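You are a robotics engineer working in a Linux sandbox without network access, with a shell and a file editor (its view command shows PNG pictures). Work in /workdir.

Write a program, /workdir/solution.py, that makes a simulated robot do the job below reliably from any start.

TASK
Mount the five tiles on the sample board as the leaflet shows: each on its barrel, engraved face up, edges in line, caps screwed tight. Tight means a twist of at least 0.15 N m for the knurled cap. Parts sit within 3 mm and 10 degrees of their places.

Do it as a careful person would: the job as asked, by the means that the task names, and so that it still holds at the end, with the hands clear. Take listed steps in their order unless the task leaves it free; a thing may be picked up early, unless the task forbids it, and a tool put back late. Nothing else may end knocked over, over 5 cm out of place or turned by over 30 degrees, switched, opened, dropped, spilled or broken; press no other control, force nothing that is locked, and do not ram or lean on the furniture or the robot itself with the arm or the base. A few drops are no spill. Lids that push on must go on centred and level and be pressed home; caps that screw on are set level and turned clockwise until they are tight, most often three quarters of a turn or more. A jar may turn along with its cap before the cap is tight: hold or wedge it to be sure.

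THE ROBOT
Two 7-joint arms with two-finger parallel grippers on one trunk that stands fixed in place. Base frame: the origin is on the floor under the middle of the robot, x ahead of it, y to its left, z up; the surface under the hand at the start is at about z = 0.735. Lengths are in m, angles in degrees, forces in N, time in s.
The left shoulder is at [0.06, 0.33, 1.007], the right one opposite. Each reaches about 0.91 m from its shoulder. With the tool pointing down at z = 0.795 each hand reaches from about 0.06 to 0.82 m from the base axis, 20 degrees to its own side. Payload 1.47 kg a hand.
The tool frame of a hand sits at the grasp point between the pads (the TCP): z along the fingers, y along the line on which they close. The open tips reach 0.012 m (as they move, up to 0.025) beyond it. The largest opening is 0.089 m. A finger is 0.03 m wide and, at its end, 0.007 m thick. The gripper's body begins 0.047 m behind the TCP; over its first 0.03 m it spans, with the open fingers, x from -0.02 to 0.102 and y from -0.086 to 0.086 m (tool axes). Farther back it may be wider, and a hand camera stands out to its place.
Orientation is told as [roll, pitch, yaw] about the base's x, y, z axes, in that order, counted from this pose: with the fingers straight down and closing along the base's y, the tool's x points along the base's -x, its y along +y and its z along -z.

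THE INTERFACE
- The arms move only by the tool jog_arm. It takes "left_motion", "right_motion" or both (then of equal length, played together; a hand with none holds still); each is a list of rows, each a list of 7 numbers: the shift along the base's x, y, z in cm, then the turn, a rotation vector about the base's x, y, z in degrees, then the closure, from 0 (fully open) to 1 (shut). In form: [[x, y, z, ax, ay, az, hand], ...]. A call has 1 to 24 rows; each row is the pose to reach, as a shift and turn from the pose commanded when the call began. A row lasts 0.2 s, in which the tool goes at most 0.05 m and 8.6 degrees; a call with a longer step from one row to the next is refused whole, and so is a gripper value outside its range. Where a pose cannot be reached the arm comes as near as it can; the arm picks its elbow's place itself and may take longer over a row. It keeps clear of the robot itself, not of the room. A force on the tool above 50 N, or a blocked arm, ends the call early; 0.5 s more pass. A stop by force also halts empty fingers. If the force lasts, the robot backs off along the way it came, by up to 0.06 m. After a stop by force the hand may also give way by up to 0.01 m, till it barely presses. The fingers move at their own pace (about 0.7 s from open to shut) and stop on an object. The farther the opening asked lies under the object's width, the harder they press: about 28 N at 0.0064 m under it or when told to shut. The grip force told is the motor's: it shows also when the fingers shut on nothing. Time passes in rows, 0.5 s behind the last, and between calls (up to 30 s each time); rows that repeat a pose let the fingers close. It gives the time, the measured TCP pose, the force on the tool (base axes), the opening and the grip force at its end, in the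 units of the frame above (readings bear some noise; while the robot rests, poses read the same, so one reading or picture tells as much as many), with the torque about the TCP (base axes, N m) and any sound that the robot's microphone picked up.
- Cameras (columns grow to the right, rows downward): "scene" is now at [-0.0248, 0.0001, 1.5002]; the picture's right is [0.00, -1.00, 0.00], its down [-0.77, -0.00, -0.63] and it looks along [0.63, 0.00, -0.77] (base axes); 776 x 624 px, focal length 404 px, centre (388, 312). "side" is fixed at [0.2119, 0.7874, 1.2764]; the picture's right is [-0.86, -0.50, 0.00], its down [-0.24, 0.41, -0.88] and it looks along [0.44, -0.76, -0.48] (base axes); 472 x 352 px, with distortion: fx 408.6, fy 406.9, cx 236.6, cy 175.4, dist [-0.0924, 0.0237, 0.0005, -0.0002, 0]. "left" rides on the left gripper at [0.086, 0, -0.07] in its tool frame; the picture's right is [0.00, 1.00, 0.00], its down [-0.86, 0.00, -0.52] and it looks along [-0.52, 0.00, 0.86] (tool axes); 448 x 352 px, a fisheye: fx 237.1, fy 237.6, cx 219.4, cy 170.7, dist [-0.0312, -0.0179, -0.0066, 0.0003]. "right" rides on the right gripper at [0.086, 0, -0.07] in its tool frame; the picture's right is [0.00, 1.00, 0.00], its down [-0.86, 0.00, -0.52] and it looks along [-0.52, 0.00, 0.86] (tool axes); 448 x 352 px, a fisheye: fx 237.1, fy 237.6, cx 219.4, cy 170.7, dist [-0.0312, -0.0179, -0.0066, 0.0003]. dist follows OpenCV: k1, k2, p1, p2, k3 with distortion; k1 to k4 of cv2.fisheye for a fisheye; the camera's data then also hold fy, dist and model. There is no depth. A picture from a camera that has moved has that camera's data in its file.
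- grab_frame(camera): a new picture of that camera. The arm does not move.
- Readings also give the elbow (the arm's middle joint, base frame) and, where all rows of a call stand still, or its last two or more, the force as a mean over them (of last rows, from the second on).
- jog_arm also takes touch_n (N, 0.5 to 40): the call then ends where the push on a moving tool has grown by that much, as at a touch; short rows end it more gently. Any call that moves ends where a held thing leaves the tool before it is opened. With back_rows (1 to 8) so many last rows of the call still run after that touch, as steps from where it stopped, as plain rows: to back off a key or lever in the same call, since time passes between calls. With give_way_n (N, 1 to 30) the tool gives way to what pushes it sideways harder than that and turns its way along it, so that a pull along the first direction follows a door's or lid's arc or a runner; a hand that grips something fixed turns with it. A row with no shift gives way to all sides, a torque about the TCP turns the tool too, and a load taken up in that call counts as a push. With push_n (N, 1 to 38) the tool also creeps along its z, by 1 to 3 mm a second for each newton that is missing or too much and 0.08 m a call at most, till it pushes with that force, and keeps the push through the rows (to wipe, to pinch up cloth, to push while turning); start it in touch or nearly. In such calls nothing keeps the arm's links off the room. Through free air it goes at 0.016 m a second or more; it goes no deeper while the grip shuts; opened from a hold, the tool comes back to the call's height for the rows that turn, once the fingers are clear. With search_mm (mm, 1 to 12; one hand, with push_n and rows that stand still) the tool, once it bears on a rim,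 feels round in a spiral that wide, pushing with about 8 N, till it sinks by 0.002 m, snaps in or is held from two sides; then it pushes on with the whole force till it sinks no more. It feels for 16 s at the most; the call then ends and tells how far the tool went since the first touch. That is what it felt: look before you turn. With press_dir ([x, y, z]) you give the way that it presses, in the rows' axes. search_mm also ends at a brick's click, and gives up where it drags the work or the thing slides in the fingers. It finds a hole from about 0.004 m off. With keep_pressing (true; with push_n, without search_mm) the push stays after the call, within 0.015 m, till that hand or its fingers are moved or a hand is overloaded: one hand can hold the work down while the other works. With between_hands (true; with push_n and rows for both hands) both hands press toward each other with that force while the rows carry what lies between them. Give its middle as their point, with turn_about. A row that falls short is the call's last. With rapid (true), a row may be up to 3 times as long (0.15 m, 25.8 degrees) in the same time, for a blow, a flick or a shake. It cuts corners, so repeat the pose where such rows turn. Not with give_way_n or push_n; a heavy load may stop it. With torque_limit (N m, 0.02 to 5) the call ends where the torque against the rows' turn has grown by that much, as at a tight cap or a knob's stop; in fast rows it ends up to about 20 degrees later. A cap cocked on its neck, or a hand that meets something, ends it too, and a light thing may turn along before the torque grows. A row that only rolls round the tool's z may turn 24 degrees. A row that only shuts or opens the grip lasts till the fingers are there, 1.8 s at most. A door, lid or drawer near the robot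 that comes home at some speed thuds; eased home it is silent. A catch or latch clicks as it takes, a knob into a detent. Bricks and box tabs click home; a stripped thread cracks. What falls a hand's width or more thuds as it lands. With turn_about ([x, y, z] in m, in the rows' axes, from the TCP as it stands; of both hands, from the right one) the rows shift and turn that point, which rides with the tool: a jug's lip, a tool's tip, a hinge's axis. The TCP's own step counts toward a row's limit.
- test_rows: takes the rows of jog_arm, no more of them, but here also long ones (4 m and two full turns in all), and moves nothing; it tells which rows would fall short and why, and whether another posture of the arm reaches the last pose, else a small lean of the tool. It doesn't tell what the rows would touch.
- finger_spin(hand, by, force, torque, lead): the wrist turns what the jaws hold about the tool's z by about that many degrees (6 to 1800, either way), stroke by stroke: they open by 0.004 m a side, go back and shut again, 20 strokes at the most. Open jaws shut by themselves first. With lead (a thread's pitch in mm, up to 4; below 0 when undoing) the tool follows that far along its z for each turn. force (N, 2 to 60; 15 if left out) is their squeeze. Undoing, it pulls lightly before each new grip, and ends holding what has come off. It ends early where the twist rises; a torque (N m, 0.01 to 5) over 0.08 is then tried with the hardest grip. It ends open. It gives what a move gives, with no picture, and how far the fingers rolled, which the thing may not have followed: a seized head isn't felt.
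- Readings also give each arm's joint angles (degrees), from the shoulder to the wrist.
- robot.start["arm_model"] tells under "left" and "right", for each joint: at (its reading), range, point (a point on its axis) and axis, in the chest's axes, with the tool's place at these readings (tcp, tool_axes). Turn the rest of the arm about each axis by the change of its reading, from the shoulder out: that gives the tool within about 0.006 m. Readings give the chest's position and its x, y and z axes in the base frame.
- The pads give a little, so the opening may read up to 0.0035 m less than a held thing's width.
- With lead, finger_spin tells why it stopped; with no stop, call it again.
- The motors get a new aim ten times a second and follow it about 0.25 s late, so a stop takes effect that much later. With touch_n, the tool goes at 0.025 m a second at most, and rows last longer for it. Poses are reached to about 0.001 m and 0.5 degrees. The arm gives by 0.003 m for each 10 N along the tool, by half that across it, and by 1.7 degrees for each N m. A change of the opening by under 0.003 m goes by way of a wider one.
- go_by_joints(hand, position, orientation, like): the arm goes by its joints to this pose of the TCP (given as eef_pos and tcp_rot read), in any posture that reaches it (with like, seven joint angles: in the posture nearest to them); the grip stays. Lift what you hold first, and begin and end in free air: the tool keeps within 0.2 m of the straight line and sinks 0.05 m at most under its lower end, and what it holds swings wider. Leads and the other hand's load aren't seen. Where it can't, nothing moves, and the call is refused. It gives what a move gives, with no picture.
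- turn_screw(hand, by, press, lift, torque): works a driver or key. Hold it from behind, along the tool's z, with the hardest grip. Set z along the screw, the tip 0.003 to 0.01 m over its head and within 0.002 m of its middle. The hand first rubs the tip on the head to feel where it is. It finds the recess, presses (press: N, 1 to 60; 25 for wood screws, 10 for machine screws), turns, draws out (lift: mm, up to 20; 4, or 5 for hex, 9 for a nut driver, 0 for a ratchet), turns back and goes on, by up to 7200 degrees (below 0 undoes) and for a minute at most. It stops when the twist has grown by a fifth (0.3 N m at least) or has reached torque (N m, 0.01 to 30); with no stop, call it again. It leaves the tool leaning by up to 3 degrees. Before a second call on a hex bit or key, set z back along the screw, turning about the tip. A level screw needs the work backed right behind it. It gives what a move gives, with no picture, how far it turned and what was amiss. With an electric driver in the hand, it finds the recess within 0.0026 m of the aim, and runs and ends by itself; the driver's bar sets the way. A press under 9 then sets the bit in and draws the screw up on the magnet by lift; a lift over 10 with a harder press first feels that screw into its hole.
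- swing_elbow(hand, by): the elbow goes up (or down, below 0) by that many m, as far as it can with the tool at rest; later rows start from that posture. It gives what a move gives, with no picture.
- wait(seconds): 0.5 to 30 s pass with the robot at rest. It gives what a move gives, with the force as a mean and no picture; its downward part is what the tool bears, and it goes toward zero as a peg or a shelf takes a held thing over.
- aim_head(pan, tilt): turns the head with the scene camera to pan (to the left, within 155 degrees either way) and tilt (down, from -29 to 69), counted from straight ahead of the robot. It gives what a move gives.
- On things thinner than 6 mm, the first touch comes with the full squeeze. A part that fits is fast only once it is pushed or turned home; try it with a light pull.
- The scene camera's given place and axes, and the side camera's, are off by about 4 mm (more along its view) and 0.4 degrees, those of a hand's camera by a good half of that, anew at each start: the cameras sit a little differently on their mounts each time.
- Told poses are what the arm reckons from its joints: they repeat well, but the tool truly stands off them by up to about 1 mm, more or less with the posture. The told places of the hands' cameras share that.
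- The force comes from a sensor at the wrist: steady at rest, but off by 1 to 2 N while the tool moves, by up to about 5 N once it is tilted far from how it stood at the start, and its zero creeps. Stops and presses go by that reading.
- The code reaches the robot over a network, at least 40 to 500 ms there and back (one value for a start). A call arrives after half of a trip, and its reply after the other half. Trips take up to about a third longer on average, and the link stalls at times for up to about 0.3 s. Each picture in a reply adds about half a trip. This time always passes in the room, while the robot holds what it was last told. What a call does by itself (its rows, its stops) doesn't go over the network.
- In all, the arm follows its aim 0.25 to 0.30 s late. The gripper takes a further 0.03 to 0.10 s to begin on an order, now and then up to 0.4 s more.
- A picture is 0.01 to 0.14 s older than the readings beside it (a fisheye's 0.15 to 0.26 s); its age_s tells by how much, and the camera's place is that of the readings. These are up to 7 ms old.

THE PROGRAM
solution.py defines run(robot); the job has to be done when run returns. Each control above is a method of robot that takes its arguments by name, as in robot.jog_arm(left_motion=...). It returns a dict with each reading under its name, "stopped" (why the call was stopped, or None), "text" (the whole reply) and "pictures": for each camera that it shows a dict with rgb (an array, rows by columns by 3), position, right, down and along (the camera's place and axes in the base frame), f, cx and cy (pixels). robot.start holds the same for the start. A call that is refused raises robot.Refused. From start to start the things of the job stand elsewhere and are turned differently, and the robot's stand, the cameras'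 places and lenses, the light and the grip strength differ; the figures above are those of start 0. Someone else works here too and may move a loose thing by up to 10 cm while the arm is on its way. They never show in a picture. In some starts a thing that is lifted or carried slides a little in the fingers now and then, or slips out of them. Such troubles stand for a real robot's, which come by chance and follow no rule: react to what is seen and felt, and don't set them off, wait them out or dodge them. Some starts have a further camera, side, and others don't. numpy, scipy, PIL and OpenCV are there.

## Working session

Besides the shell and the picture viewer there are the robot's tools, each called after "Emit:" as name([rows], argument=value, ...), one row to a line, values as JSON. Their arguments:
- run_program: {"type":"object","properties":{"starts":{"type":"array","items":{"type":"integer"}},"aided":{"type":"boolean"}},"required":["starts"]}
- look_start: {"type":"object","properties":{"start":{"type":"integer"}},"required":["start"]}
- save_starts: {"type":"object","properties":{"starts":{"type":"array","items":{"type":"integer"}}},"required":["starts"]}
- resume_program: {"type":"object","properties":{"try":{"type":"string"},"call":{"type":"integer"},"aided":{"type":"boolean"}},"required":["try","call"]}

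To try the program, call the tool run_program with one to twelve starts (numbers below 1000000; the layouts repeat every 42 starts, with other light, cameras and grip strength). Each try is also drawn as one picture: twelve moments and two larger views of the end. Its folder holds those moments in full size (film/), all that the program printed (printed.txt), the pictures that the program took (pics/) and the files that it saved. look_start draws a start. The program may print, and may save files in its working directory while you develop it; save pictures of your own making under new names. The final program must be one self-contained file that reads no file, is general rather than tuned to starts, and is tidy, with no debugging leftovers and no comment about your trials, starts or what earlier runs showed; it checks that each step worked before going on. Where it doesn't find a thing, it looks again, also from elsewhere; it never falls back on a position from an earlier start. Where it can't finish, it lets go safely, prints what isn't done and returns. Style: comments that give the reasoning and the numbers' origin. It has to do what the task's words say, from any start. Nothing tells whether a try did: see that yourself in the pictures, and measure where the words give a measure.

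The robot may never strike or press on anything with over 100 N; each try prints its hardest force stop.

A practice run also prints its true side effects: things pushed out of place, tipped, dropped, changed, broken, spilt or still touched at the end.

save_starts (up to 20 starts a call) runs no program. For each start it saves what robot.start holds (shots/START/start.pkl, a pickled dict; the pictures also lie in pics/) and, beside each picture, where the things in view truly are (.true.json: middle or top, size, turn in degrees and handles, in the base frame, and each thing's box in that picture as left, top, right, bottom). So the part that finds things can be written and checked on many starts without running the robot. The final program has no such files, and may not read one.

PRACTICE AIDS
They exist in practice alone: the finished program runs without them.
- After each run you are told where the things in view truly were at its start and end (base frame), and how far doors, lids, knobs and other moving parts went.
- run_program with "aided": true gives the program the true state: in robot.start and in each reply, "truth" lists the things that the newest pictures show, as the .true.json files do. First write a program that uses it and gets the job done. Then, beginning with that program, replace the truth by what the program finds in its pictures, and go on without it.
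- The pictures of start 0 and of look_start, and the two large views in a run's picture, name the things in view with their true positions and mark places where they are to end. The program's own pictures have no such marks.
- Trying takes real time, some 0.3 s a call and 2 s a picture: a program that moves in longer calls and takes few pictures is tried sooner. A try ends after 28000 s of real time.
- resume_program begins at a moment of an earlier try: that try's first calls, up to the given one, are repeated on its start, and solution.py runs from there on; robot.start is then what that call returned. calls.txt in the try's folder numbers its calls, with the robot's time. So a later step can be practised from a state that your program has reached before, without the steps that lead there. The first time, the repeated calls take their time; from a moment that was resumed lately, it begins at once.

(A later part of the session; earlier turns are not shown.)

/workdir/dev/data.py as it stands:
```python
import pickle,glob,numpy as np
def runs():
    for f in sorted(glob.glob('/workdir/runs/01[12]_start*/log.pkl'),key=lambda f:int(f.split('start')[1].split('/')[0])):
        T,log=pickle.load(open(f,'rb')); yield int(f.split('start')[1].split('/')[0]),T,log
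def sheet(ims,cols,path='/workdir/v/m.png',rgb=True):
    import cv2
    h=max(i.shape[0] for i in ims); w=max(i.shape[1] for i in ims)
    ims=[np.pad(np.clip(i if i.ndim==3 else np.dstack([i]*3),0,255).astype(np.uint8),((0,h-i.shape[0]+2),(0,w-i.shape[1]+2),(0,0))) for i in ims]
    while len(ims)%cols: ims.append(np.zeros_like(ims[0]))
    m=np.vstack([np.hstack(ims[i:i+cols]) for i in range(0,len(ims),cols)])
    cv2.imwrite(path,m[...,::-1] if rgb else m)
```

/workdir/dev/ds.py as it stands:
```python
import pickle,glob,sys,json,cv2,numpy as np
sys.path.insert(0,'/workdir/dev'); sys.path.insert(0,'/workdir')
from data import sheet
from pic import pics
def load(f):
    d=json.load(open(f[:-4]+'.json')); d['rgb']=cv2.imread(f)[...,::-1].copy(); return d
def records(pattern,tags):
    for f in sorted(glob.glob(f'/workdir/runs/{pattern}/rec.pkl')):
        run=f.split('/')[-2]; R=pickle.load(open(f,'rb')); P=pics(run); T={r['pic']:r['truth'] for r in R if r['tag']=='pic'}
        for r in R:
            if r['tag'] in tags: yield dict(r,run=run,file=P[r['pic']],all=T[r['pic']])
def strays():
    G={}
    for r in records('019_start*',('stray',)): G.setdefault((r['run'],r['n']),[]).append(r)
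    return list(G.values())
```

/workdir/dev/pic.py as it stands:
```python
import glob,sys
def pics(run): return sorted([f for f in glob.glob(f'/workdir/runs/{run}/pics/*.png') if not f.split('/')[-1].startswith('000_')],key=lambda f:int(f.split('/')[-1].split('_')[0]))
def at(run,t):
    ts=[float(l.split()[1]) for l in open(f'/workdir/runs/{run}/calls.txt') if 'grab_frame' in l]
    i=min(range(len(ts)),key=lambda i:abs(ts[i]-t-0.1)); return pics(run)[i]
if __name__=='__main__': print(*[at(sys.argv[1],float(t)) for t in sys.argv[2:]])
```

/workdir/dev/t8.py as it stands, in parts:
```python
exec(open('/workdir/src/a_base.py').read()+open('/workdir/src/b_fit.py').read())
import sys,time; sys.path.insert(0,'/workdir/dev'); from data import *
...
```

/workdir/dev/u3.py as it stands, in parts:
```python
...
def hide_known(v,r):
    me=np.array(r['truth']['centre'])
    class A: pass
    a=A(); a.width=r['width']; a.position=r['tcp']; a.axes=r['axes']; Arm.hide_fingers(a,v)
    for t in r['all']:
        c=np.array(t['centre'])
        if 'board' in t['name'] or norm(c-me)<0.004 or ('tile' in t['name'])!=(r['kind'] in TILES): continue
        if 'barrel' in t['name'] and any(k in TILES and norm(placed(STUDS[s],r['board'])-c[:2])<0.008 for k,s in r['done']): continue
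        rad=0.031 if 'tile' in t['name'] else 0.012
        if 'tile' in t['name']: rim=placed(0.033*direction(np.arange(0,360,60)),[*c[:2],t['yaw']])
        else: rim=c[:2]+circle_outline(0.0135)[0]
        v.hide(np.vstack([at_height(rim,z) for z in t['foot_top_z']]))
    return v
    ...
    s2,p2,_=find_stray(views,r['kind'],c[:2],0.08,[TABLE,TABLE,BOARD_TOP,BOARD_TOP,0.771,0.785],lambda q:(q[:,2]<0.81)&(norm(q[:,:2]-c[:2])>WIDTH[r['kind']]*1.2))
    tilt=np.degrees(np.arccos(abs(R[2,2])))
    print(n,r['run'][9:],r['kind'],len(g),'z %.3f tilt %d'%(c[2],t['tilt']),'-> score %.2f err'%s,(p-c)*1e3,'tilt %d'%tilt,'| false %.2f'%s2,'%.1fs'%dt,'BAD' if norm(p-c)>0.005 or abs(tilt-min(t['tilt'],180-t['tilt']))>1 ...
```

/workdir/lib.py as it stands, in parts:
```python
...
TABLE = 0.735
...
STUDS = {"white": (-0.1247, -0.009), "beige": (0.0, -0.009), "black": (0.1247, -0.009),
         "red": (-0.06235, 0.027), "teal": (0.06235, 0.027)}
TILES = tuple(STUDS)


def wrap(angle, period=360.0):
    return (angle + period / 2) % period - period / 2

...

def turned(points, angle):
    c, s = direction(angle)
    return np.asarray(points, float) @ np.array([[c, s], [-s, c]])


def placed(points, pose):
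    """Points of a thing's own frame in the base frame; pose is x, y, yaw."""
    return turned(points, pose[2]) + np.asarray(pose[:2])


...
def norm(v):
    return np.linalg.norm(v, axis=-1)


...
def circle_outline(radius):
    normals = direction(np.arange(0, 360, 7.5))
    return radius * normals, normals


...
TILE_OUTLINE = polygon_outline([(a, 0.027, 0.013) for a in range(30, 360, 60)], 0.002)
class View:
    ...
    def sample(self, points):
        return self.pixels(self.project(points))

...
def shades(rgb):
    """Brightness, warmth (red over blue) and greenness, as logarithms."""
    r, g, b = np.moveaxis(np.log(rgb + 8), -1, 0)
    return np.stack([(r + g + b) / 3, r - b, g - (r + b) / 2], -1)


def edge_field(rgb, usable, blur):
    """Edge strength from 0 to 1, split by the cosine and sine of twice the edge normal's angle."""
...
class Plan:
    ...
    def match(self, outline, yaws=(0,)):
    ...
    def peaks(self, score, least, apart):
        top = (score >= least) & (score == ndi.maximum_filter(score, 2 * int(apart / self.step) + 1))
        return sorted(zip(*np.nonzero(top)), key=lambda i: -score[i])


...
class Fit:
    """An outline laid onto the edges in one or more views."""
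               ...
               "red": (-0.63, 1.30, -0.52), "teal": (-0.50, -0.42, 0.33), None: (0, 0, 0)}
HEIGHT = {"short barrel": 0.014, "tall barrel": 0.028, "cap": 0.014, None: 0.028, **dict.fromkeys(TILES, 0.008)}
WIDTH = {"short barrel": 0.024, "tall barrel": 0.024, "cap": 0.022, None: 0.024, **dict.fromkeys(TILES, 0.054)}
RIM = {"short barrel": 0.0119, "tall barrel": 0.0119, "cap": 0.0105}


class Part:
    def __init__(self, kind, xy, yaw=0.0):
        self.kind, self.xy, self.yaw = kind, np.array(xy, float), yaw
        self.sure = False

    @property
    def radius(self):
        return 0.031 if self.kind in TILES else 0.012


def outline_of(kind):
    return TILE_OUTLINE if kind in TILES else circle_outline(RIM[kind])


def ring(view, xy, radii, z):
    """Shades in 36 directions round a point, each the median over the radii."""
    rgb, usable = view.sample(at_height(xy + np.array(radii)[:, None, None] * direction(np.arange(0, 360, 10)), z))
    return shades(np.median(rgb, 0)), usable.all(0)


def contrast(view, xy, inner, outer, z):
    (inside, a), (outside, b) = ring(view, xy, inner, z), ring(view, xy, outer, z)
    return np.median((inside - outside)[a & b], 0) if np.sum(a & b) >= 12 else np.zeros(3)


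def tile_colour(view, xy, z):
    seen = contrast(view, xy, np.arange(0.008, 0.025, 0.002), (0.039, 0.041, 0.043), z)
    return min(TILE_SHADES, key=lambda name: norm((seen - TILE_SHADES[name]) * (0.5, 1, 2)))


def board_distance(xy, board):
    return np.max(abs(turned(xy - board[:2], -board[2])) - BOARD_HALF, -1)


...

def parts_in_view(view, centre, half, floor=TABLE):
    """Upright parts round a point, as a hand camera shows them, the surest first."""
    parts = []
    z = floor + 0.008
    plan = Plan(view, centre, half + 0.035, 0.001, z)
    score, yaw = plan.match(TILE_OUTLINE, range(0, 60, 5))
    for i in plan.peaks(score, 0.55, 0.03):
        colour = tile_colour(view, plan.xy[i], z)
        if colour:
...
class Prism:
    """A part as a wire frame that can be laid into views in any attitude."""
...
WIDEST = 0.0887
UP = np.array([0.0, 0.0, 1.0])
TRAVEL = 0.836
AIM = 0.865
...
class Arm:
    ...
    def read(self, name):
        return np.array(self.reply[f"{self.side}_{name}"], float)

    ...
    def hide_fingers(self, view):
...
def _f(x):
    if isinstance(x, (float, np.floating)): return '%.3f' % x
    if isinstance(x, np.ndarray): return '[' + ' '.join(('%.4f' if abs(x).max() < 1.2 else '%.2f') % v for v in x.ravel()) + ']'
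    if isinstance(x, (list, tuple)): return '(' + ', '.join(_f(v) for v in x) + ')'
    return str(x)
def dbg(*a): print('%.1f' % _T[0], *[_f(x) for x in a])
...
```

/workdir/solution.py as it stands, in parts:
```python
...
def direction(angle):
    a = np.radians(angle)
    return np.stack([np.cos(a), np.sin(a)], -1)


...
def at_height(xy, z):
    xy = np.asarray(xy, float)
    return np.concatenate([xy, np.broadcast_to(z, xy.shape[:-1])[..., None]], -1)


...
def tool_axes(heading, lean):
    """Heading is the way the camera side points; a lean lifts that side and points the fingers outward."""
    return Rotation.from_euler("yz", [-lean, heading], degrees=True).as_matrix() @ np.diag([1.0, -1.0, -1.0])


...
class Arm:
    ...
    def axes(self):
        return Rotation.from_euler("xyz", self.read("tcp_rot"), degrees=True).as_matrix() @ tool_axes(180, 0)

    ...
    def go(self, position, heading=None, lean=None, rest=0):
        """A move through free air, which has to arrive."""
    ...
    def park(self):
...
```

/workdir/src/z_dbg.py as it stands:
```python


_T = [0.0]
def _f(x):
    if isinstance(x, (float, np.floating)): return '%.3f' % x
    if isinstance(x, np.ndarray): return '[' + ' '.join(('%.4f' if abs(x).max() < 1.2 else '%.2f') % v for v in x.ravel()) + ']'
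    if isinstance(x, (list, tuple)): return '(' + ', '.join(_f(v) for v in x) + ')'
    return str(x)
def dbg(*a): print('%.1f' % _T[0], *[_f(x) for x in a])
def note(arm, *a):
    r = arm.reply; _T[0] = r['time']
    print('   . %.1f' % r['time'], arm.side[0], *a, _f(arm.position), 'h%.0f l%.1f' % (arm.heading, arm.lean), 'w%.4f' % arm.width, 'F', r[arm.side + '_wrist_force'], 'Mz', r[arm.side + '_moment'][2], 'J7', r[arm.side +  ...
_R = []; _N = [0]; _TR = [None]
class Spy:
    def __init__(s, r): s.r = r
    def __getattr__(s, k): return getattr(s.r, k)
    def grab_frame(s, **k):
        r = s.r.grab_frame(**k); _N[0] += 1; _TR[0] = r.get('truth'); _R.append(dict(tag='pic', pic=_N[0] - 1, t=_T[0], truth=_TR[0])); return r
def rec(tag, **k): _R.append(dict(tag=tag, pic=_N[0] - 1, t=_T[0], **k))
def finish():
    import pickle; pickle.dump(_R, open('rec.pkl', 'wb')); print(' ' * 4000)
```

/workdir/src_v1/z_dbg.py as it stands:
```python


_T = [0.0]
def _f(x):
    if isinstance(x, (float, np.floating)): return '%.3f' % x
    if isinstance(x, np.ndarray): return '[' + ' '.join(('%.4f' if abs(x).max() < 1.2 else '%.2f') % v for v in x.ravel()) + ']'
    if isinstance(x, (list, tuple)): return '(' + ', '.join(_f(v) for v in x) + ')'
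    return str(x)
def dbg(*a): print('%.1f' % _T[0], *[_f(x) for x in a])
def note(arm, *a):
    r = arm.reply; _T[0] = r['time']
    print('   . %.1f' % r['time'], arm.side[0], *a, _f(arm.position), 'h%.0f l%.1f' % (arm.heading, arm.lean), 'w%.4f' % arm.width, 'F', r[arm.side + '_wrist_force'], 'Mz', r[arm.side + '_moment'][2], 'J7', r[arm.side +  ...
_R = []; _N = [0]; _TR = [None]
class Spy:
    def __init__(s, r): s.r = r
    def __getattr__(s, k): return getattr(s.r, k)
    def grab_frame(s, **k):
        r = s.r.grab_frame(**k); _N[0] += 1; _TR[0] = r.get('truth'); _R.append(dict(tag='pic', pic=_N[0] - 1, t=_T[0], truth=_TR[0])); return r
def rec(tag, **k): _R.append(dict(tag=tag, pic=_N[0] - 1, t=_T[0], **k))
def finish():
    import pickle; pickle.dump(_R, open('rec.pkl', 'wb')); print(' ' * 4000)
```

```bash
cd /workdir; sed -i 's/np.arccos(abs(R\[2,2\]))/np.arccos(min(abs(R[2,2]),1))/' dev/u3.py
(python3 dev/u3.py 0 > /tmp/a0 & python3 dev/u3.py 1 > /tmp/a1; wait); cat /tmp/a0 /tmp/a1 | sort -n | grep -E 'cap|BAD' | cut -c1-100; cat /tmp/a0 /tmp/a1 | grep -vE 'cap|barrel' | sed 's/.*score \([0-9.]*\).*false \([0-9.]*\).*/\1:\2/' | sort | tr '\n' ' '; echo;  cat /tmp/a0 /tmp/a1 | grep -E 'barrel' | sed 's/.*score \([0-9.]*\).*false \([0-9.]*\).*/\1:\2/' | sort | tr '\n' ' '
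```

```text
0 126 short barrel 3 z 0.756 tilt 180 -> score 0.70 err [-1.1  1.5  1.6] tilt 12 | false 0.33 2.2s B
5 126 cap 3 z 0.760 tilt 45 -> score 0.40 err [ 44.1 -52.2  20.8] tilt 89 | false 0.40 2.0s BAD
6 126 cap 3 z 0.742 tilt 180 -> score 0.68 err [ 0.9  1.1 -0.3] tilt 0 | false 0.38 1.9s 
7 126 cap 3 z 0.746 tilt 139 -> score 0.47 err [ 0.4  1.6 -4.4] tilt 0 | false 0.34 1.9s BAD
12 128 cap 3 z 0.742 tilt 180 -> score 0.74 err [-0.6 -0.4  0.4] tilt 0 | false 0.35 2.0s 
13 128 cap 3 z 0.750 tilt 0 -> score 0.34 err [-0.4  0.9  4.9] tilt 0 | false 0.34 2.0s 
14 128 cap 3 z 0.742 tilt 0 -> score 0.67 err [ 0.  -0.2 -1. ] tilt 0 | false 0.18 1.9s 
22 129 cap 3 z 0.746 tilt 90 -> score 0.53 err [-0.4 -0.7  0.8] tilt 89 | false 0.33 2.0s 
23 129 cap 3 z 0.778 tilt 0 -> score 0.44 err [-1.6 -0.9  0.3] tilt 0 | false 0.36 1.8s 
24 129 cap 3 z 0.756 tilt 180 -> score 0.67 err [ 1.2 -0.8  0.6] tilt 0 | false 0.48 1.9s 
35 131 cap 3 z 0.742 tilt 0 -> score 0.54 err [-0.2  0.3  1.3] tilt 0 | false 0.38 1.9s 
36 131 cap 3 z 0.756 tilt 0 -> score 0.51 err [-0.6 -0.9 -1.1] tilt 0 | false 0.35 1.7s 
37 131 cap 3 z 0.742 tilt 0 -> score 0.64 err [ 0.5 -0.8 -0.2] tilt 0 | false 0.32 1.9s 
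42 132 cap 3 z 0.742 tilt 180 -> score 0.67 err [ 0.3  0.5 -0.8] tilt 0 | false 0.31 1.7s 
43 132 cap 3 z 0.756 tilt 0 -> score 0.53 err [-0.8  0.5 -0.1] tilt 0 | false 0.40 2.0s 
48 133 cap 3 z 0.756 tilt 0 -> score 0.51 err [-0.1 -0.5 -1.9] tilt 0 | false 0.31 1.9s 
49 133 cap 3 z 0.746 tilt 90 -> score 0.51 err [ 0.1  0.2 -1.7] tilt 0 | false 0.35 1.9s BAD
50 133 cap 3 z 0.746 tilt 90 -> score 0.52 err [-0.5  0.1  1.9] tilt 90 | false 0.29 1.7s 
56 138 cap 3 z 0.742 tilt 0 -> score 0.68 err [-0.7  0.7 -3.2] tilt 0 | false 0.33 1.7s 
57 138 cap 3 z 0.742 tilt 180 -> score 0.75 err [0.  0.2 0.4] tilt 0 | false 0.44 2.1s 
58 138 cap 3 z 0.746 tilt 90 -> score 0.62 err [-0.9 -0.4  0.8] tilt 90 | false 0.18 1.8s 
63 143 cap 3 z 0.746 tilt 90 -> score 0.59 err [-1.6 -0.2  1.8] tilt 89 | false 0.30 2.1s 
64 143 cap 3 z 0.742 tilt 180 -> score 0.66 err [-1.1  0.4  0.9] tilt 0 | false 0.37 2.0s 
65 143 cap 3 z 0.756 tilt 0 -> score 0.62 err [-1.1  0.3 -0.6] tilt 0 | false 0.30 1.8s 
0.47:0.23 0.61:0.32 0.63:0.27 0.64:0.31 0.66:0.24 0.68:0.25 0.69:0.21 0.69:0.24 0.71:0.25 0.71:0.30 0.72:0.27 0.73:0.31 0.75:0.23 0.75:0.27 0.76:0.27 0.77:0.24 0.77:0.25 0.80:0.22 0.84:0.27 0.85:0.20 0.85:0.24 0.85:0.26 0.85:0.35 0.86:0.26 0.86:0.28 0.87:0.26 0.88:0.29 0.90:0.26 0.92:0.21 
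0.57:0.37 0.63:0.29 0.64:0.32 0.64:0.33 0.66:0.31 0.68:0.27 0.68:0.27 0.68:0.35 0.69:0.28 0.70:0.31 0.70:0.33 0.72:0.29 0.73:0.28 0.73:0.31 
```

```bash
cd /workdir; grep -l arm_model dev/*.py *.py; python3 -c "
import pickle; s=pickle.load(open('shots/0/start.pkl','rb')); import pprint; pprint.pprint(s['arm_model']['right'],width=200,compact=True)"; grep -h test_rows runs/*/calls.txt | head -3; grep -rh -A3 "test_rows" dev/*.py | head -20; grep -h -i "fall short\|would fall\|all rows" runs/*/printed.txt | cut -c1-300 | sort | uniq | head -5
```

```text
{'at': [80.66, -30.04, -49.26, 125.58, -23.05, 76.29, -138.75],
 'axis': [[0.0, 0.0, 1.0], [-0.9868, 0.1622, 0.0], [-0.0812, -0.4939, 0.8657], [-0.5376, 0.7531, 0.3792], [0.7298, 0.6408, -0.238], [-0.66, 0.7513, -0.0012], [-0.0001, -0.0016, -1.0]],
 'point': [[0.06, -0.33, 0.0], [0.06, -0.33, 0.0], [0.0362, -0.4747, 0.2537], [0.0803, -0.4519, 0.2708], [0.363, -0.2439, 0.2586], [0.363, -0.2439, 0.2586], [0.4201, -0.1939, 0.1615]],
 'range': [[-175.0, 175.0], [-116.0, 118.0], [-175.0, 175.0], [-3.0, 181.0], [-175.0, 175.0], [-95.0, 178.0], [-175.0, 175.0]],
 'slides': [False, False, False, False, False, False, False],
 'tcp': [0.4201, -0.1942, 0.0117],
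 'tool_axes': [[-1.0, -0.0009, 0.0001], [-0.0009, 1.0, -0.0016], [-0.0001, -0.0016, -1.0]]}
29 33.3 s test_rows
577 1066.3 s test_rows
    print(robot.test_rows(right_motion=[[15,0,0,0,0,0,0],[20,0,0,0,0,0,0]])['text'])
right hand would fall short: row 2 (row 2: joint 7 at its end (1 is at the shoulder); short by 0.045 m and 0.0 degrees; no clear posture reaches the last pose from here; it does with the tool turned by [0.0, -30.0, 0.0] degrees about the base axes)
{'stopped': None, 'text': 'left hand would fall short: row 3, 4, 5, 6, 7 (row 3: the arm is stretched; short by 0.005 m and 0.0 degrees; no clear posture reaches the last pose from here; it does with the tool turned by [-3.0, -30.0, 0.0] degrees about the base axes)', 'left hand would fall short': '
```

```bash
cd /workdir; cat > dev/e7.py <<'E'

def note(arm,*a): pass
def run(robot):
    arm=Arm(robot,'right'); other=Arm(robot,'left'); other.park()
    for bearing in (5,35):
      arm.go(at_height(arm.shoulder[:2]+0.5*direction(bearing),0.92),bearing,0)
      for dist in (0.38,0.46,0.54,0.62,0.70):
        out=[]
        for swing in (-120,-90,-60,-30,0,30,60,90,120):
            xy=arm.shoulder[:2]+dist*direction(bearing); h=bearing+swing; res=''
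            for leans in ((-10,-20,-28),(30,60,70,80)):
                poses=[(0.86,h,0)]+[(0.765,h,l) for l in leans]
                rows=[[*(100*(at_height(xy,z)-arm.position)).tolist(),*Rotation.from_matrix(tool_axes(hh,l)@arm.axes.T).as_rotvec(degrees=True).tolist(),0] for z,hh,l in poses]
                t=robot.test_rows(right_motion=rows)['text']
                import re
                m=re.search(r'\(row (\d+): ([^;(]*)',t)
                res+=(' %s:%s'%(([0,0]+list(leans))[int(m.group(1))],m.group(2).replace('the arm is ','').replace(' at its end','').replace('joint ','J')[:7].strip()) if m else ' ok')
            out.append('%d%s'%(swing,res))
        print(bearing,dist,' |'.join(out))
    print(t)
E
cat src/[a-d]_*.py src/z_dbg.py dev/e7.py > solution.py
```

```text
(no output)
```

Emit:
run_program(starts=[0], aided=true)

```text
start 0: the program ran to its end; ended at 27 s after 185 calls; force stops 0; side effects: none; picture: runs/020_start0/film.png
truly, at the start (base frame, m): grey sample board middle [0.66, 0.08, 0.763], turned -90.0 degrees; short barrel middle [0.481, 0.322, 0.742], turned 103.0 degrees; white tile middle [0.698, 0.388, 0.739], turned 55.0 degrees; tall barrel middle [0.549, -0.056, 0.749], turned 36.0 degrees; red tile middle [0.79, 0.264, 0.739], turned 65.0 degrees; short barrel middle [0.867, -0.179, 0.742], turned -146.0 degrees; beige tile middle [0.619, -0.414, 0.739], turned 4.0 degrees; tall barrel middle [0.513, -0.215, 0.749], turned 22.0 degrees; teal tile middle [0.514, 0.188, 0.739], turned 82.0 degrees; short barrel middle [0.792, -0.2, 0.742], turned 135.0 degrees; black tile middle [0.712, -0.15, 0.739], turned -143.0 degrees; knurled cap middle [0.579, 0.295, 0.742], turned -139.0 degrees;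 knurled cap middle [0.543, 0.352, 0.742], turned -57.0 degrees; knurled cap middle [0.472, -0.29, 0.742], turned 14.0 degrees; knurled cap middle [0.511, 0.007, 0.742], turned 154.0 degrees; knurled cap middle [0.68, -0.348, 0.742], turned 178.0 degrees
truly, at the end (base frame, m): grey sample board middle [0.66, 0.08, 0.763], turned -90.0 degrees; short barrel middle [0.481, 0.322, 0.742], turned 103.0 degrees; white tile middle [0.698, 0.388, 0.739], turned 55.0 degrees; tall barrel middle [0.549, -0.056, 0.749], turned 36.0 degrees; red tile middle [0.79, 0.264, 0.739], turned 65.0 degrees; short barrel middle [0.867, -0.179, 0.742], turned -146.0 degrees; beige tile middle [0.619, -0.414, 0.739], turned 4.0 degrees; tall barrel middle [0.513, -0.215, 0.749], turned 22.0 degrees; teal tile middle [0.514, 0.188, 0.739], turned 82.0 degrees; short barrel middle [0.792, -0.2, 0.742], turned 135.0 degrees; black tile middle [0.712, -0.15, 0.739], turned -143.0 degrees; knurled cap middle [0.579, 0.295, 0.742], turned -139.0 degrees; knurled cap middle [0.543, 0.352, 0.742], turned -57.0 degrees; knurled cap middle [0.472, -0.29, 0.742], turned 14.0 degrees; knurled cap middle [0.511, 0.007, 0.742], turned 154.0 degrees; knurled cap middle [0.68, -0.348, 0.742], turned 178.0 degrees
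5 0.38 -120 ok ok |-90 ok ok |-60 ok ok |-30 ok ok |0 ok ok |30 ok ok |60 ok ok |90 ok ok |120 ok ok
5 0.46 -120 ok ok |-90 ok ok |-60 ok ok |-30 ok ok |0 ok ok |30 ok ok |60 ok ok |90 ok ok |120 ok ok
5 0.54 -120 ok 80:stretch |-90 ok ok |-60 ok ok |-30 ok ok |0 ok ok |30 ok ok |60 ok ok |90 ok ok |120 ok 80:stretch
5 0.62 -120 ok 60:stretch |-90 ok ok |-60 ok ok |-30 ok ok |0 -28:stretch ok |30 ok ok |60 ok ok |90 ok ok |120 ok 60:stretch
5 0.7 -120 ok 30:stretch |-90 ok 60:stretch |-60 -20:stretch ok |-30 -10:stretch ok |0 -10:stretch ok |30 -10:stretch ok |60 -20:stretch ok |90 ok 60:stretch |120 ok 30:stretch
35 0.38 -120 ok ok |-90 ok ok |-60 ok ok |-30 ok ok |0 ok 80:the arm |30 ok ok |60 ok ok |90 ok ok |120 ok ok
35 0.46 -120 ok ok |-90 ok ok |-60 ok ok |-30 ok ok |0 ok ok |30 ok ok |60 ok ok |90 ok ok |120 ok ok
35 0.54 -120 ok 80:stretch |-90 ok ok |-60 ok ok |-30 ok ok |0 ok ok |30 ok ok |60 ok ok |90 ok ok |120 ok 80:stretch
35 0.62 -120 ok 60:stretch |-90 ok ok |-60 ok ok |-30 ok ok |0 -28:stretch ok |30 ok ok |60 ok ok |90 ok ok |120 ok 60:stretch
35 0.7 -120 ok 30:stretch |-90 ok 60:stretch |-60 -20:stretch ok |-30 -10:stretch ok |0 -10:stretch ok |30 -10:stretch ok |60 -20:stretch ok |90 ok 60:stretch |120 ok 30:stretch
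right hand would fall short: row 2, 3, 4, 5 (row 2: the arm is stretched; short by 0.064 m and 24.0 degrees; no clear posture reaches the last pose from here)
```

```bash
cd /workdir; ls runs/016_start92; python3 - <<'E'
s=open('src/a_base.py').read()
s=s.replace('''TILES = tuple(STUDS)
''','''TILES = tuple(STUDS)
HEIGHT = {"short barrel": 0.014, "tall barrel": 0.028, "cap": 0.014, None: 0.028, **dict.fromkeys(TILES, 0.008)}
WIDTH = {"short barrel": 0.024, "tall barrel": 0.024, "cap": 0.022, None: 0.024, **dict.fromkeys(TILES, 0.054)}
UP = np.array([0.0, 0.0, 1.0])
''')
s=s.replace('''def turned(points''','''def azimuth(vector):
    return np.degrees(np.arctan2(vector[1], vector[0]))


def turned(points''')
open('src/a_base.py','w').write(s)

s=open('src/c_see.py').read()
a=s.index('HEIGHT = {'); b=s.index('def outline_of')
s=s[:a]+'''RIM = {"short barrel": 0.0119, "tall barrel": 0.0119, "cap": 0.0105}


class Part:
    """`foot` is the height of the underside, `axis` the way that the face which belongs on top looks."""

    def __init__(self, kind, xy, yaw=0.0, foot=TABLE, axis=UP):
        self.kind, self.xy, self.yaw, self.foot, self.axis = kind, np.array(xy, float), yaw, foot, axis
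        self.top = foot + HEIGHT[kind]
        self.radius = 0.031 if kind in TILES else 0.012
        self.sure = False

    def distance(self, xy):
        if self.kind in TILES:
            return np.max(abs((xy - self.xy) @ direction(self.yaw + np.array([30, 90, 150])).T), -1) - 0.027
        return norm(xy - self.xy) - self.radius

    def hull(self):
        angles = self.yaw + np.arange(0, 360, 60 if self.kind in TILES else 20)
        return np.vstack([at_height(self.xy + (self.radius + 0.002) * direction(angles), z) for z in (self.foot, self.top)])


'''+s[b:]
s=s[:s.index('def parts_in_view')]+'''def identify_tile(views, xy, yaw):
    z = TABLE + 0.008
    colour = tile_colour(views[-1], xy, z)
    if colour is None:
        return None
    fit = Fit(views, TILE_OUTLINE, [*xy, yaw], z, (0.003, 0.002, 0.0012), (0.005, 0.005, 5, 0.0003, 0.001))
    lines, marks = engraving(views[-1], fit.pose, z + fit.raised)
    dbg('  tile', colour, fit.pose, 'agree', fit.agree, fit.seen, 'raised', fit.raised * 1e3, 'lines', lines, 'marks', marks)  #DBG
    if fit.agree < 0.6 or abs(fit.raised) > 0.004:
        return None
    engraved = marks > 0.045 or lines > 0.012
    if engraved and colour in ("white", "beige"):
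        colour = "beige" if marks > 0.045 else "white"
    return Part(colour, fit.pose[:2], fit.pose[2], axis=UP if engraved else -UP)


def engraving(view, pose, z):
    """How strongly a tile's face varies across the hexagons round its middle, and along them."""
    rings = np.arange(0.35, 0.9, 0.02)[:, None, None] * TILE_OUTLINE[0]
    bright = shades(view.sample(at_height(placed(rings, pose), z))[0])[..., 0]
    fine = bright - cv2.GaussianBlur(bright, (0, 0), 1.5, sigmaY=4)
    lines = np.median(fine, 1, keepdims=True)
    return lines.std(), np.median([sector.std() for sector in np.array_split(fine - lines, 6, 1)])


def identify_round(views, xy):
    view, fits = views[-1], []
    for z in (TABLE + 0.014, TABLE + 0.028):
        nearer = (view.place[2] - z) / (view.place[2] - TABLE - 0.014)
        pose = [*(view.place[:2] + (xy - view.place[:2]) * nearer), 0]
        fits.append(Fit(views, circle_outline(0.0113), pose, z, (0.002, 0.0015, 0.001), (0.005, 0.005, 0, 0.001, 0.001)))
    fit = max(fits, key=lambda f: f.agree - 50 * abs(f.raised))
    xy, z, radius = fit.pose[:2], fit.z + fit.raised, 0.0113 + fit.grown
    spokes = np.arange(0.0005, 0.0056, 0.0005)[:, None, None] * direction(np.arange(0, 360, 15))
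    rough = []
    for view in views:
        rgb, usable = view.sample(at_height(xy + spokes, z))
        if usable.all():
            rough.append(np.ptp(shades(rgb)[..., 0].mean(1)))
    dbg('  round', xy, [(f.agree, f.raised * 1e3, f.seen) for f in fits], 'r', radius * 1e3, 'rough', rough)  #DBG
    if fit.agree < 0.6 or abs(fit.raised) > 0.004 or not rough:
        return None
    if fit is fits[1]:
        return Part("tall barrel", xy)
    if max(rough) < 0.12:
        return Part("cap", xy)
    return Part("short barrel", xy) if radius > 0.0113 else Part("cap", xy, axis=-UP)


def parts_in_views(views, centre, half):
    """The parts that stand on the table round a point; they are sought in the last view and tested in all."""
    view, parts = views[-1], []

    def candidates(plan, score, apart):
        for i in plan.peaks(score, 0.55, apart):
            if abs(plan.xy[i] - centre).max() <= half and all(p.distance(plan.xy[i]) > 0.006 for p in parts if p):
                yield i

    plan = Plan(view, centre, half + 0.035, 0.001, TABLE + 0.008)
    score, yaw = plan.match(TILE_OUTLINE, range(0, 60, 5))
    for i in candidates(plan, score, 0.03):
        parts.append(identify_tile(views, plan.xy[i], yaw[i]))
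    z = TABLE + 0.014
    plan = Plan(view, centre, half + 0.035, 0.001, z)
    score = np.max([plan.match(circle_outline(r))[0] for r in (0.0105, 0.0119, 0.013)], 0)
    for i in candidates(plan, score, 0.006):
        if contrast(view, plan.xy[i], (0.006, 0.007, 0.008, 0.009), (0.016, 0.018, 0.020), z)[1] > 0.1:
            parts.append(identify_round(views, plan.xy[i]))
    return [p for p in parts if p]
'''
open('src/c_see.py','w').write(s)
s=open('src/d_arm.py').read()
s=s.replace('UP = np.array([0.0, 0.0, 1.0])\n','')
open('src/d_arm.py','w').write(s)
E
cat src/[a-d]_*.py src/z_dbg.py > lib.py
cat > dev/u5.py <<'E'
import sys,time; sys.path.insert(0,'/workdir/dev')
from ds import *
import lib
from lib import *
np.set_printoptions(precision=1,suppress=True,linewidth=200)
log=[]; lib.dbg=lambda *a: log.append(a)
def fingers(r):
    class A: pass
    a=A(); a.width=r['width']; a.position=r['tcp']; a.axes=r['axes']; return Arm.hide_fingers(a,View(load(r['file']),r['fix']))
n=0;ok=0;errs=[]
for g in [g for g in strays() if len(g)==3]:
  for pair in ((1,0),(2,1)):
    views=[fingers(g[i]) for i in pair]; r=g[1]; c=np.array(r['truth']['centre']); log.clear()
    ps=[p for p in parts_in_views(views,c[:2],0.06) if board_distance(p.xy,r['board'])>0.005]
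    for t in r['all']:
        tc=np.array(t['centre'])
        if 'board' in t['name'] or abs(tc[:2]-c[:2]).max()>0.075: continue
        kind=t['name'].replace('knurled ','').replace(' tile','')
        p=min(ps,key=lambda p:norm(p.xy-tc[:2]),default=None); p=p if p and norm(p.xy-tc[:2])<0.02 else None
        if p: ps.remove(p)
        stands=t['foot_top_z'][0]<0.7365 and (t['tilt']<3 or t['tilt']>177)
        inv=t['tilt']>90 and 'barrel' not in kind
        good=(p is not None and p.kind==kind and (p.axis[2]<0)==inv) if stands else p is None
        l=[a for a in log if norm((a[2] if 'tile' in a[0] else a[1])[:2]-tc[:2])<0.02]
        if stands and abs(tc[:2]-c[:2]).max()>0.05 and p is None: continue
        n+=1; ok+=good
        if good and p: errs.append(norm(p.xy-tc[:2])*1e3)
        if not good or (stands and kind=='cap' and len(sys.argv)>1): print('OK ' if good else 'BAD',r['run'][9:],r['n'],pair,kind,t['tilt'],tc[2],'->',p and (p.kind,p.axis[2]),[lib._f(a[2:]) for a in l][:1])
    if ps: print('extra',[(p.kind,p.xy) for p in ps])
print(ok,n,np.percentile(errs,[50,90,100]))
E
python3 dev/u5.py
```

```text
calls.txt
film
film.png
pics
printed.txt
rec.pkl
solution.py
BAD 126 3 (1, 0) white 17 0.747 -> ('white', np.float64(-1.0)) ['([0.65 0.27 -1.38], agree, 0.637, 168, raised, 0.404, lines, 0.008, marks, 0.043)']
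BAD 126 3 (2, 1) white 17 0.747 -> ('white', np.float64(1.0)) ['([0.6543 0.2710 -0.5015], agree, 0.732, 168, raised, 0.294, lines, 0.021, marks, 0.040)']
BAD 126 8 (1, 0) cap 139 0.746 -> ('cap', np.float64(-1.0)) ['(((0.646, -0.203, 96), (0.625, 0.217, 96)), r, 11.047, rough, (0.645, 0.552))']
BAD 128 7 (2, 1) cap 0 0.742 -> None ['(((0.573, -0.062, 96), (0.490, 0.118, 96)), r, 10.559, rough, (0.022, 0.009))']
BAD 133 2 (1, 0) black 15 0.747 -> ('black', np.float64(1.0)) ['([0.53 -0.09 26.95], agree, 0.625, 168, raised, 0.640, lines, 0.089, marks, 0.304)']
BAD 133 2 (2, 1) black 15 0.747 -> ('black', np.float64(1.0)) ['([0.53 -0.09 25.52], agree, 0.720, 168, raised, 0.932, lines, 0.087, marks, 0.395)']
BAD 133 6 (1, 0) cap 90 0.746 -> ('short barrel', np.float64(1.0)) ['(((0.635, 0.030, 96), (0.448, 0.157, 96)), r, 11.531, rough, (0.374, 0.236))']
BAD 138 6 (1, 0) cap 0 0.742 -> None ['(((0.583, -0.179, 96), (0.458, -0.165, 96)), r, 10.513, rough, (0.014, 0.025))']
BAD 138 6 (2, 1) cap 0 0.742 -> ('tall barrel', np.float64(1.0)) ['(((0.635, -0.298, 96), (0.677, 0.233, 96)), r, 12.091, rough, (0.165, 0.005))']
BAD 138 8 (1, 0) cap 90 0.746 -> ('cap', np.float64(-1.0)) ['(((0.646, -0.160, 96), (0.583, -0.185, 96)), r, 11.002, rough, (0.305, 0.304))']
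241 251 [0.8 1.7 1.9]
```

```bash
cd /workdir; cat > dev/u6.py <<'E'
import sys,time; sys.path.insert(0,'/workdir/dev')
from ds import *
import lib
from lib import *
np.set_printoptions(precision=2,suppress=True,linewidth=200)
log=[]; lib.dbg=lambda *a: log.append(a)
def fingers(r):
    class A: pass
    a=A(); a.width=r['width']; a.position=r['tcp']; a.axes=r['axes']; return Arm.hide_fingers(a,View(load(r['file']),r['fix']))
def field(view):
    edges,power=edge_field(view.rgb,view.usable>0,1.0); crest=(power/(ndi.maximum_filter(power,5)+1e-9))**.5
    return np.dstack([edges[0]*crest,edges[1]*crest,view.usable]).astype(np.float32)
R={}; T={}
for g in [g for g in strays() if len(g)==3]:
  for pair in ((1,0),(2,1)):
    views=[fingers(g[i]) for i in pair]; r=g[1]; c=np.array(r['truth']['centre']); log.clear(); F=[field(v) for v in views]
    for t in r['all']:
        tc=np.array(t['centre'])
        if 'board' in t['name'] or abs(tc[:2]-c[:2]).max()>0.05 or t['foot_top_z'][0]>0.737: continue
        stands=(t['tilt']<3 or t['tilt']>177)
        if 'tile' in t['name']:
            log.clear(); identify_tile(views,tc[:2],t['yaw'] if t['tilt']<90 else -t['yaw'])
            if log: T.setdefault((t['name'][:5],stands),[]).append([log[0][4],log[0][7],log[0][9],log[0][11]])
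            continue
        out=[]
        for kind in ('cap','short barrel','tall barrel'):
            pr=Prism(kind)
            # hypotheses along the last view's ray through the true top
            top=np.r_[tc[:2],t['foot_top_z'][1] if stands else tc[2]]; z=TABLE+HEIGHT[kind]; pl=views[-1].place
            xy=(pl+(top-pl)*(pl[2]-z)/(pl[2]-top[2]))[:2]
            d=np.mgrid[-3:3.1:.75,-3:3.1:.75,-1.5:1.6:1.5].reshape(3,-1).T*1e-3
            cs=np.r_[xy,z-pr.half]+d
            out.append(np.mean([pr.score(v,f,cs,np.tile(np.eye(3),(len(cs),1,1))) for v,f in zip(views,F)],0).max())
        for kind in ('cap','short barrel','tall barrel'):
            pr=Prism(kind); d=np.mgrid[-4:4.1:1,-4:4.1:1,0:180:12].reshape(3,-1).T
            cs=np.r_[tc[:2],TABLE+WIDTH[kind]/2]+d*(1e-3,1e-3,0); M=Rotation.from_euler('ZY',np.c_[d[:,2],np.full(len(d),90)],degrees=True).as_matrix()
            out.append(np.mean([pr.score(v,f,cs,M) for v,f in zip(views,F)],0).max())
        R.setdefault((t['name'],int(round(t['tilt']/90))),[]).append(out)
for k in sorted(R):
    a=np.array(R[k]); print(k,len(a),'winner',np.bincount(a.argmax(1),minlength=6),'best',np.percentile(a.max(1),[0,10,50]),'margin',np.percentile(a.max(1)-np.sort(a,1)[:,-2],[0,10,50])); print('   ',np.median(a,0))
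for k in sorted(T):
    a=np.array(T[k]); print(k,len(a),*np.percentile(a*(1,1,10,10),[0,10,50,100],axis=0).T)
E
python3 dev/u6.py
```

```text
('knurled cap', 0) 10 winner [10  0  0  0  0  0] best [0.54 0.55 0.66] margin [0.14 0.16 0.2 ]
    [0.66 0.44 0.33 0.34 0.34 0.28]
('knurled cap', 1) 10 winner [2 0 0 8 0 0] best [0.42 0.47 0.53] margin [0.02 0.04 0.08]
    [0.47 0.42 0.29 0.52 0.38 0.3 ]
('knurled cap', 2) 12 winner [12  0  0  0  0  0] best [0.45 0.48 0.67] margin [0.05 0.09 0.25]
    [0.67 0.46 0.35 0.32 0.3  0.31]
('short barrel', 0) 2 winner [0 2 0 0 0 0] best [0.73 0.73 0.74] margin [0.05 0.06 0.07]
    [0.67 0.74 0.37 0.34 0.34 0.33]
('tall barrel', 0) 2 winner [0 0 2 0 0 0] best [0.67 0.67 0.69] margin [0.23 0.24 0.27]
    [0.4  0.4  0.69 0.23 0.27 0.35]
('tall barrel', 1) 10 winner [0 0 0 0 1 9] best [0.34 0.44 0.57] margin [0.01 0.02 0.13]
    [0.24 0.23 0.22 0.42 0.39 0.57]
('tall barrel', 2) 4 winner [0 0 4 0 0 0] best [0.45 0.5  0.62] margin [0.16 0.17 0.22]
    [0.36 0.36 0.62 0.24 0.29 0.33]
('beige', True) 4 [1. 1. 1. 1.] [0.07 0.16 0.58 0.85] [0.42 0.42 0.48 0.64] [1.26 1.31 1.66 1.94]
('black', False) 4 [0.54 0.55 0.59 0.72] [0.49 0.54 0.72 0.9 ] [0.83 0.84 0.87 0.99] [2.55 2.7  3.36 3.92]
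('black', True) 2 [0.84 0.85 0.91 0.98] [-1.05 -1.03 -0.94 -0.83] [0.67 0.68 0.7  0.73] [3.07 3.09 3.14 3.21]
('red t', True) 8 [0.87 0.89 0.96 1.  ] [-0.76 -0.18  0.18  1.03] [0.17 0.18 0.25 0.4 ] [1.36 1.5  1.91 2.3 ]
('teal ', False) 2 [0.55 0.55 0.56 0.58] [-0.6  -0.56 -0.37 -0.13] [0.22 0.22 0.23 0.24] [1.43 1.49 1.75 2.07]
('teal ', True) 8 [0.7  0.74 0.81 0.93] [-1.03 -0.86 -0.19  0.71] [0.52 0.71 1.04 1.37] [1.35 1.44 1.68 2.31]
('white', False) 2 [0.73 0.73 0.76 0.8 ] [0.16 0.23 0.47 0.78] [0.16 0.17 0.18 0.21] [0.41 0.41 0.43 0.44]
('white', True) 4 [0.98 0.98 0.99 1.  ] [0.15 0.42 1.06 1.44] [0.25 0.25 0.3  0.44] [0.18 0.18 0.24 0.31]
```

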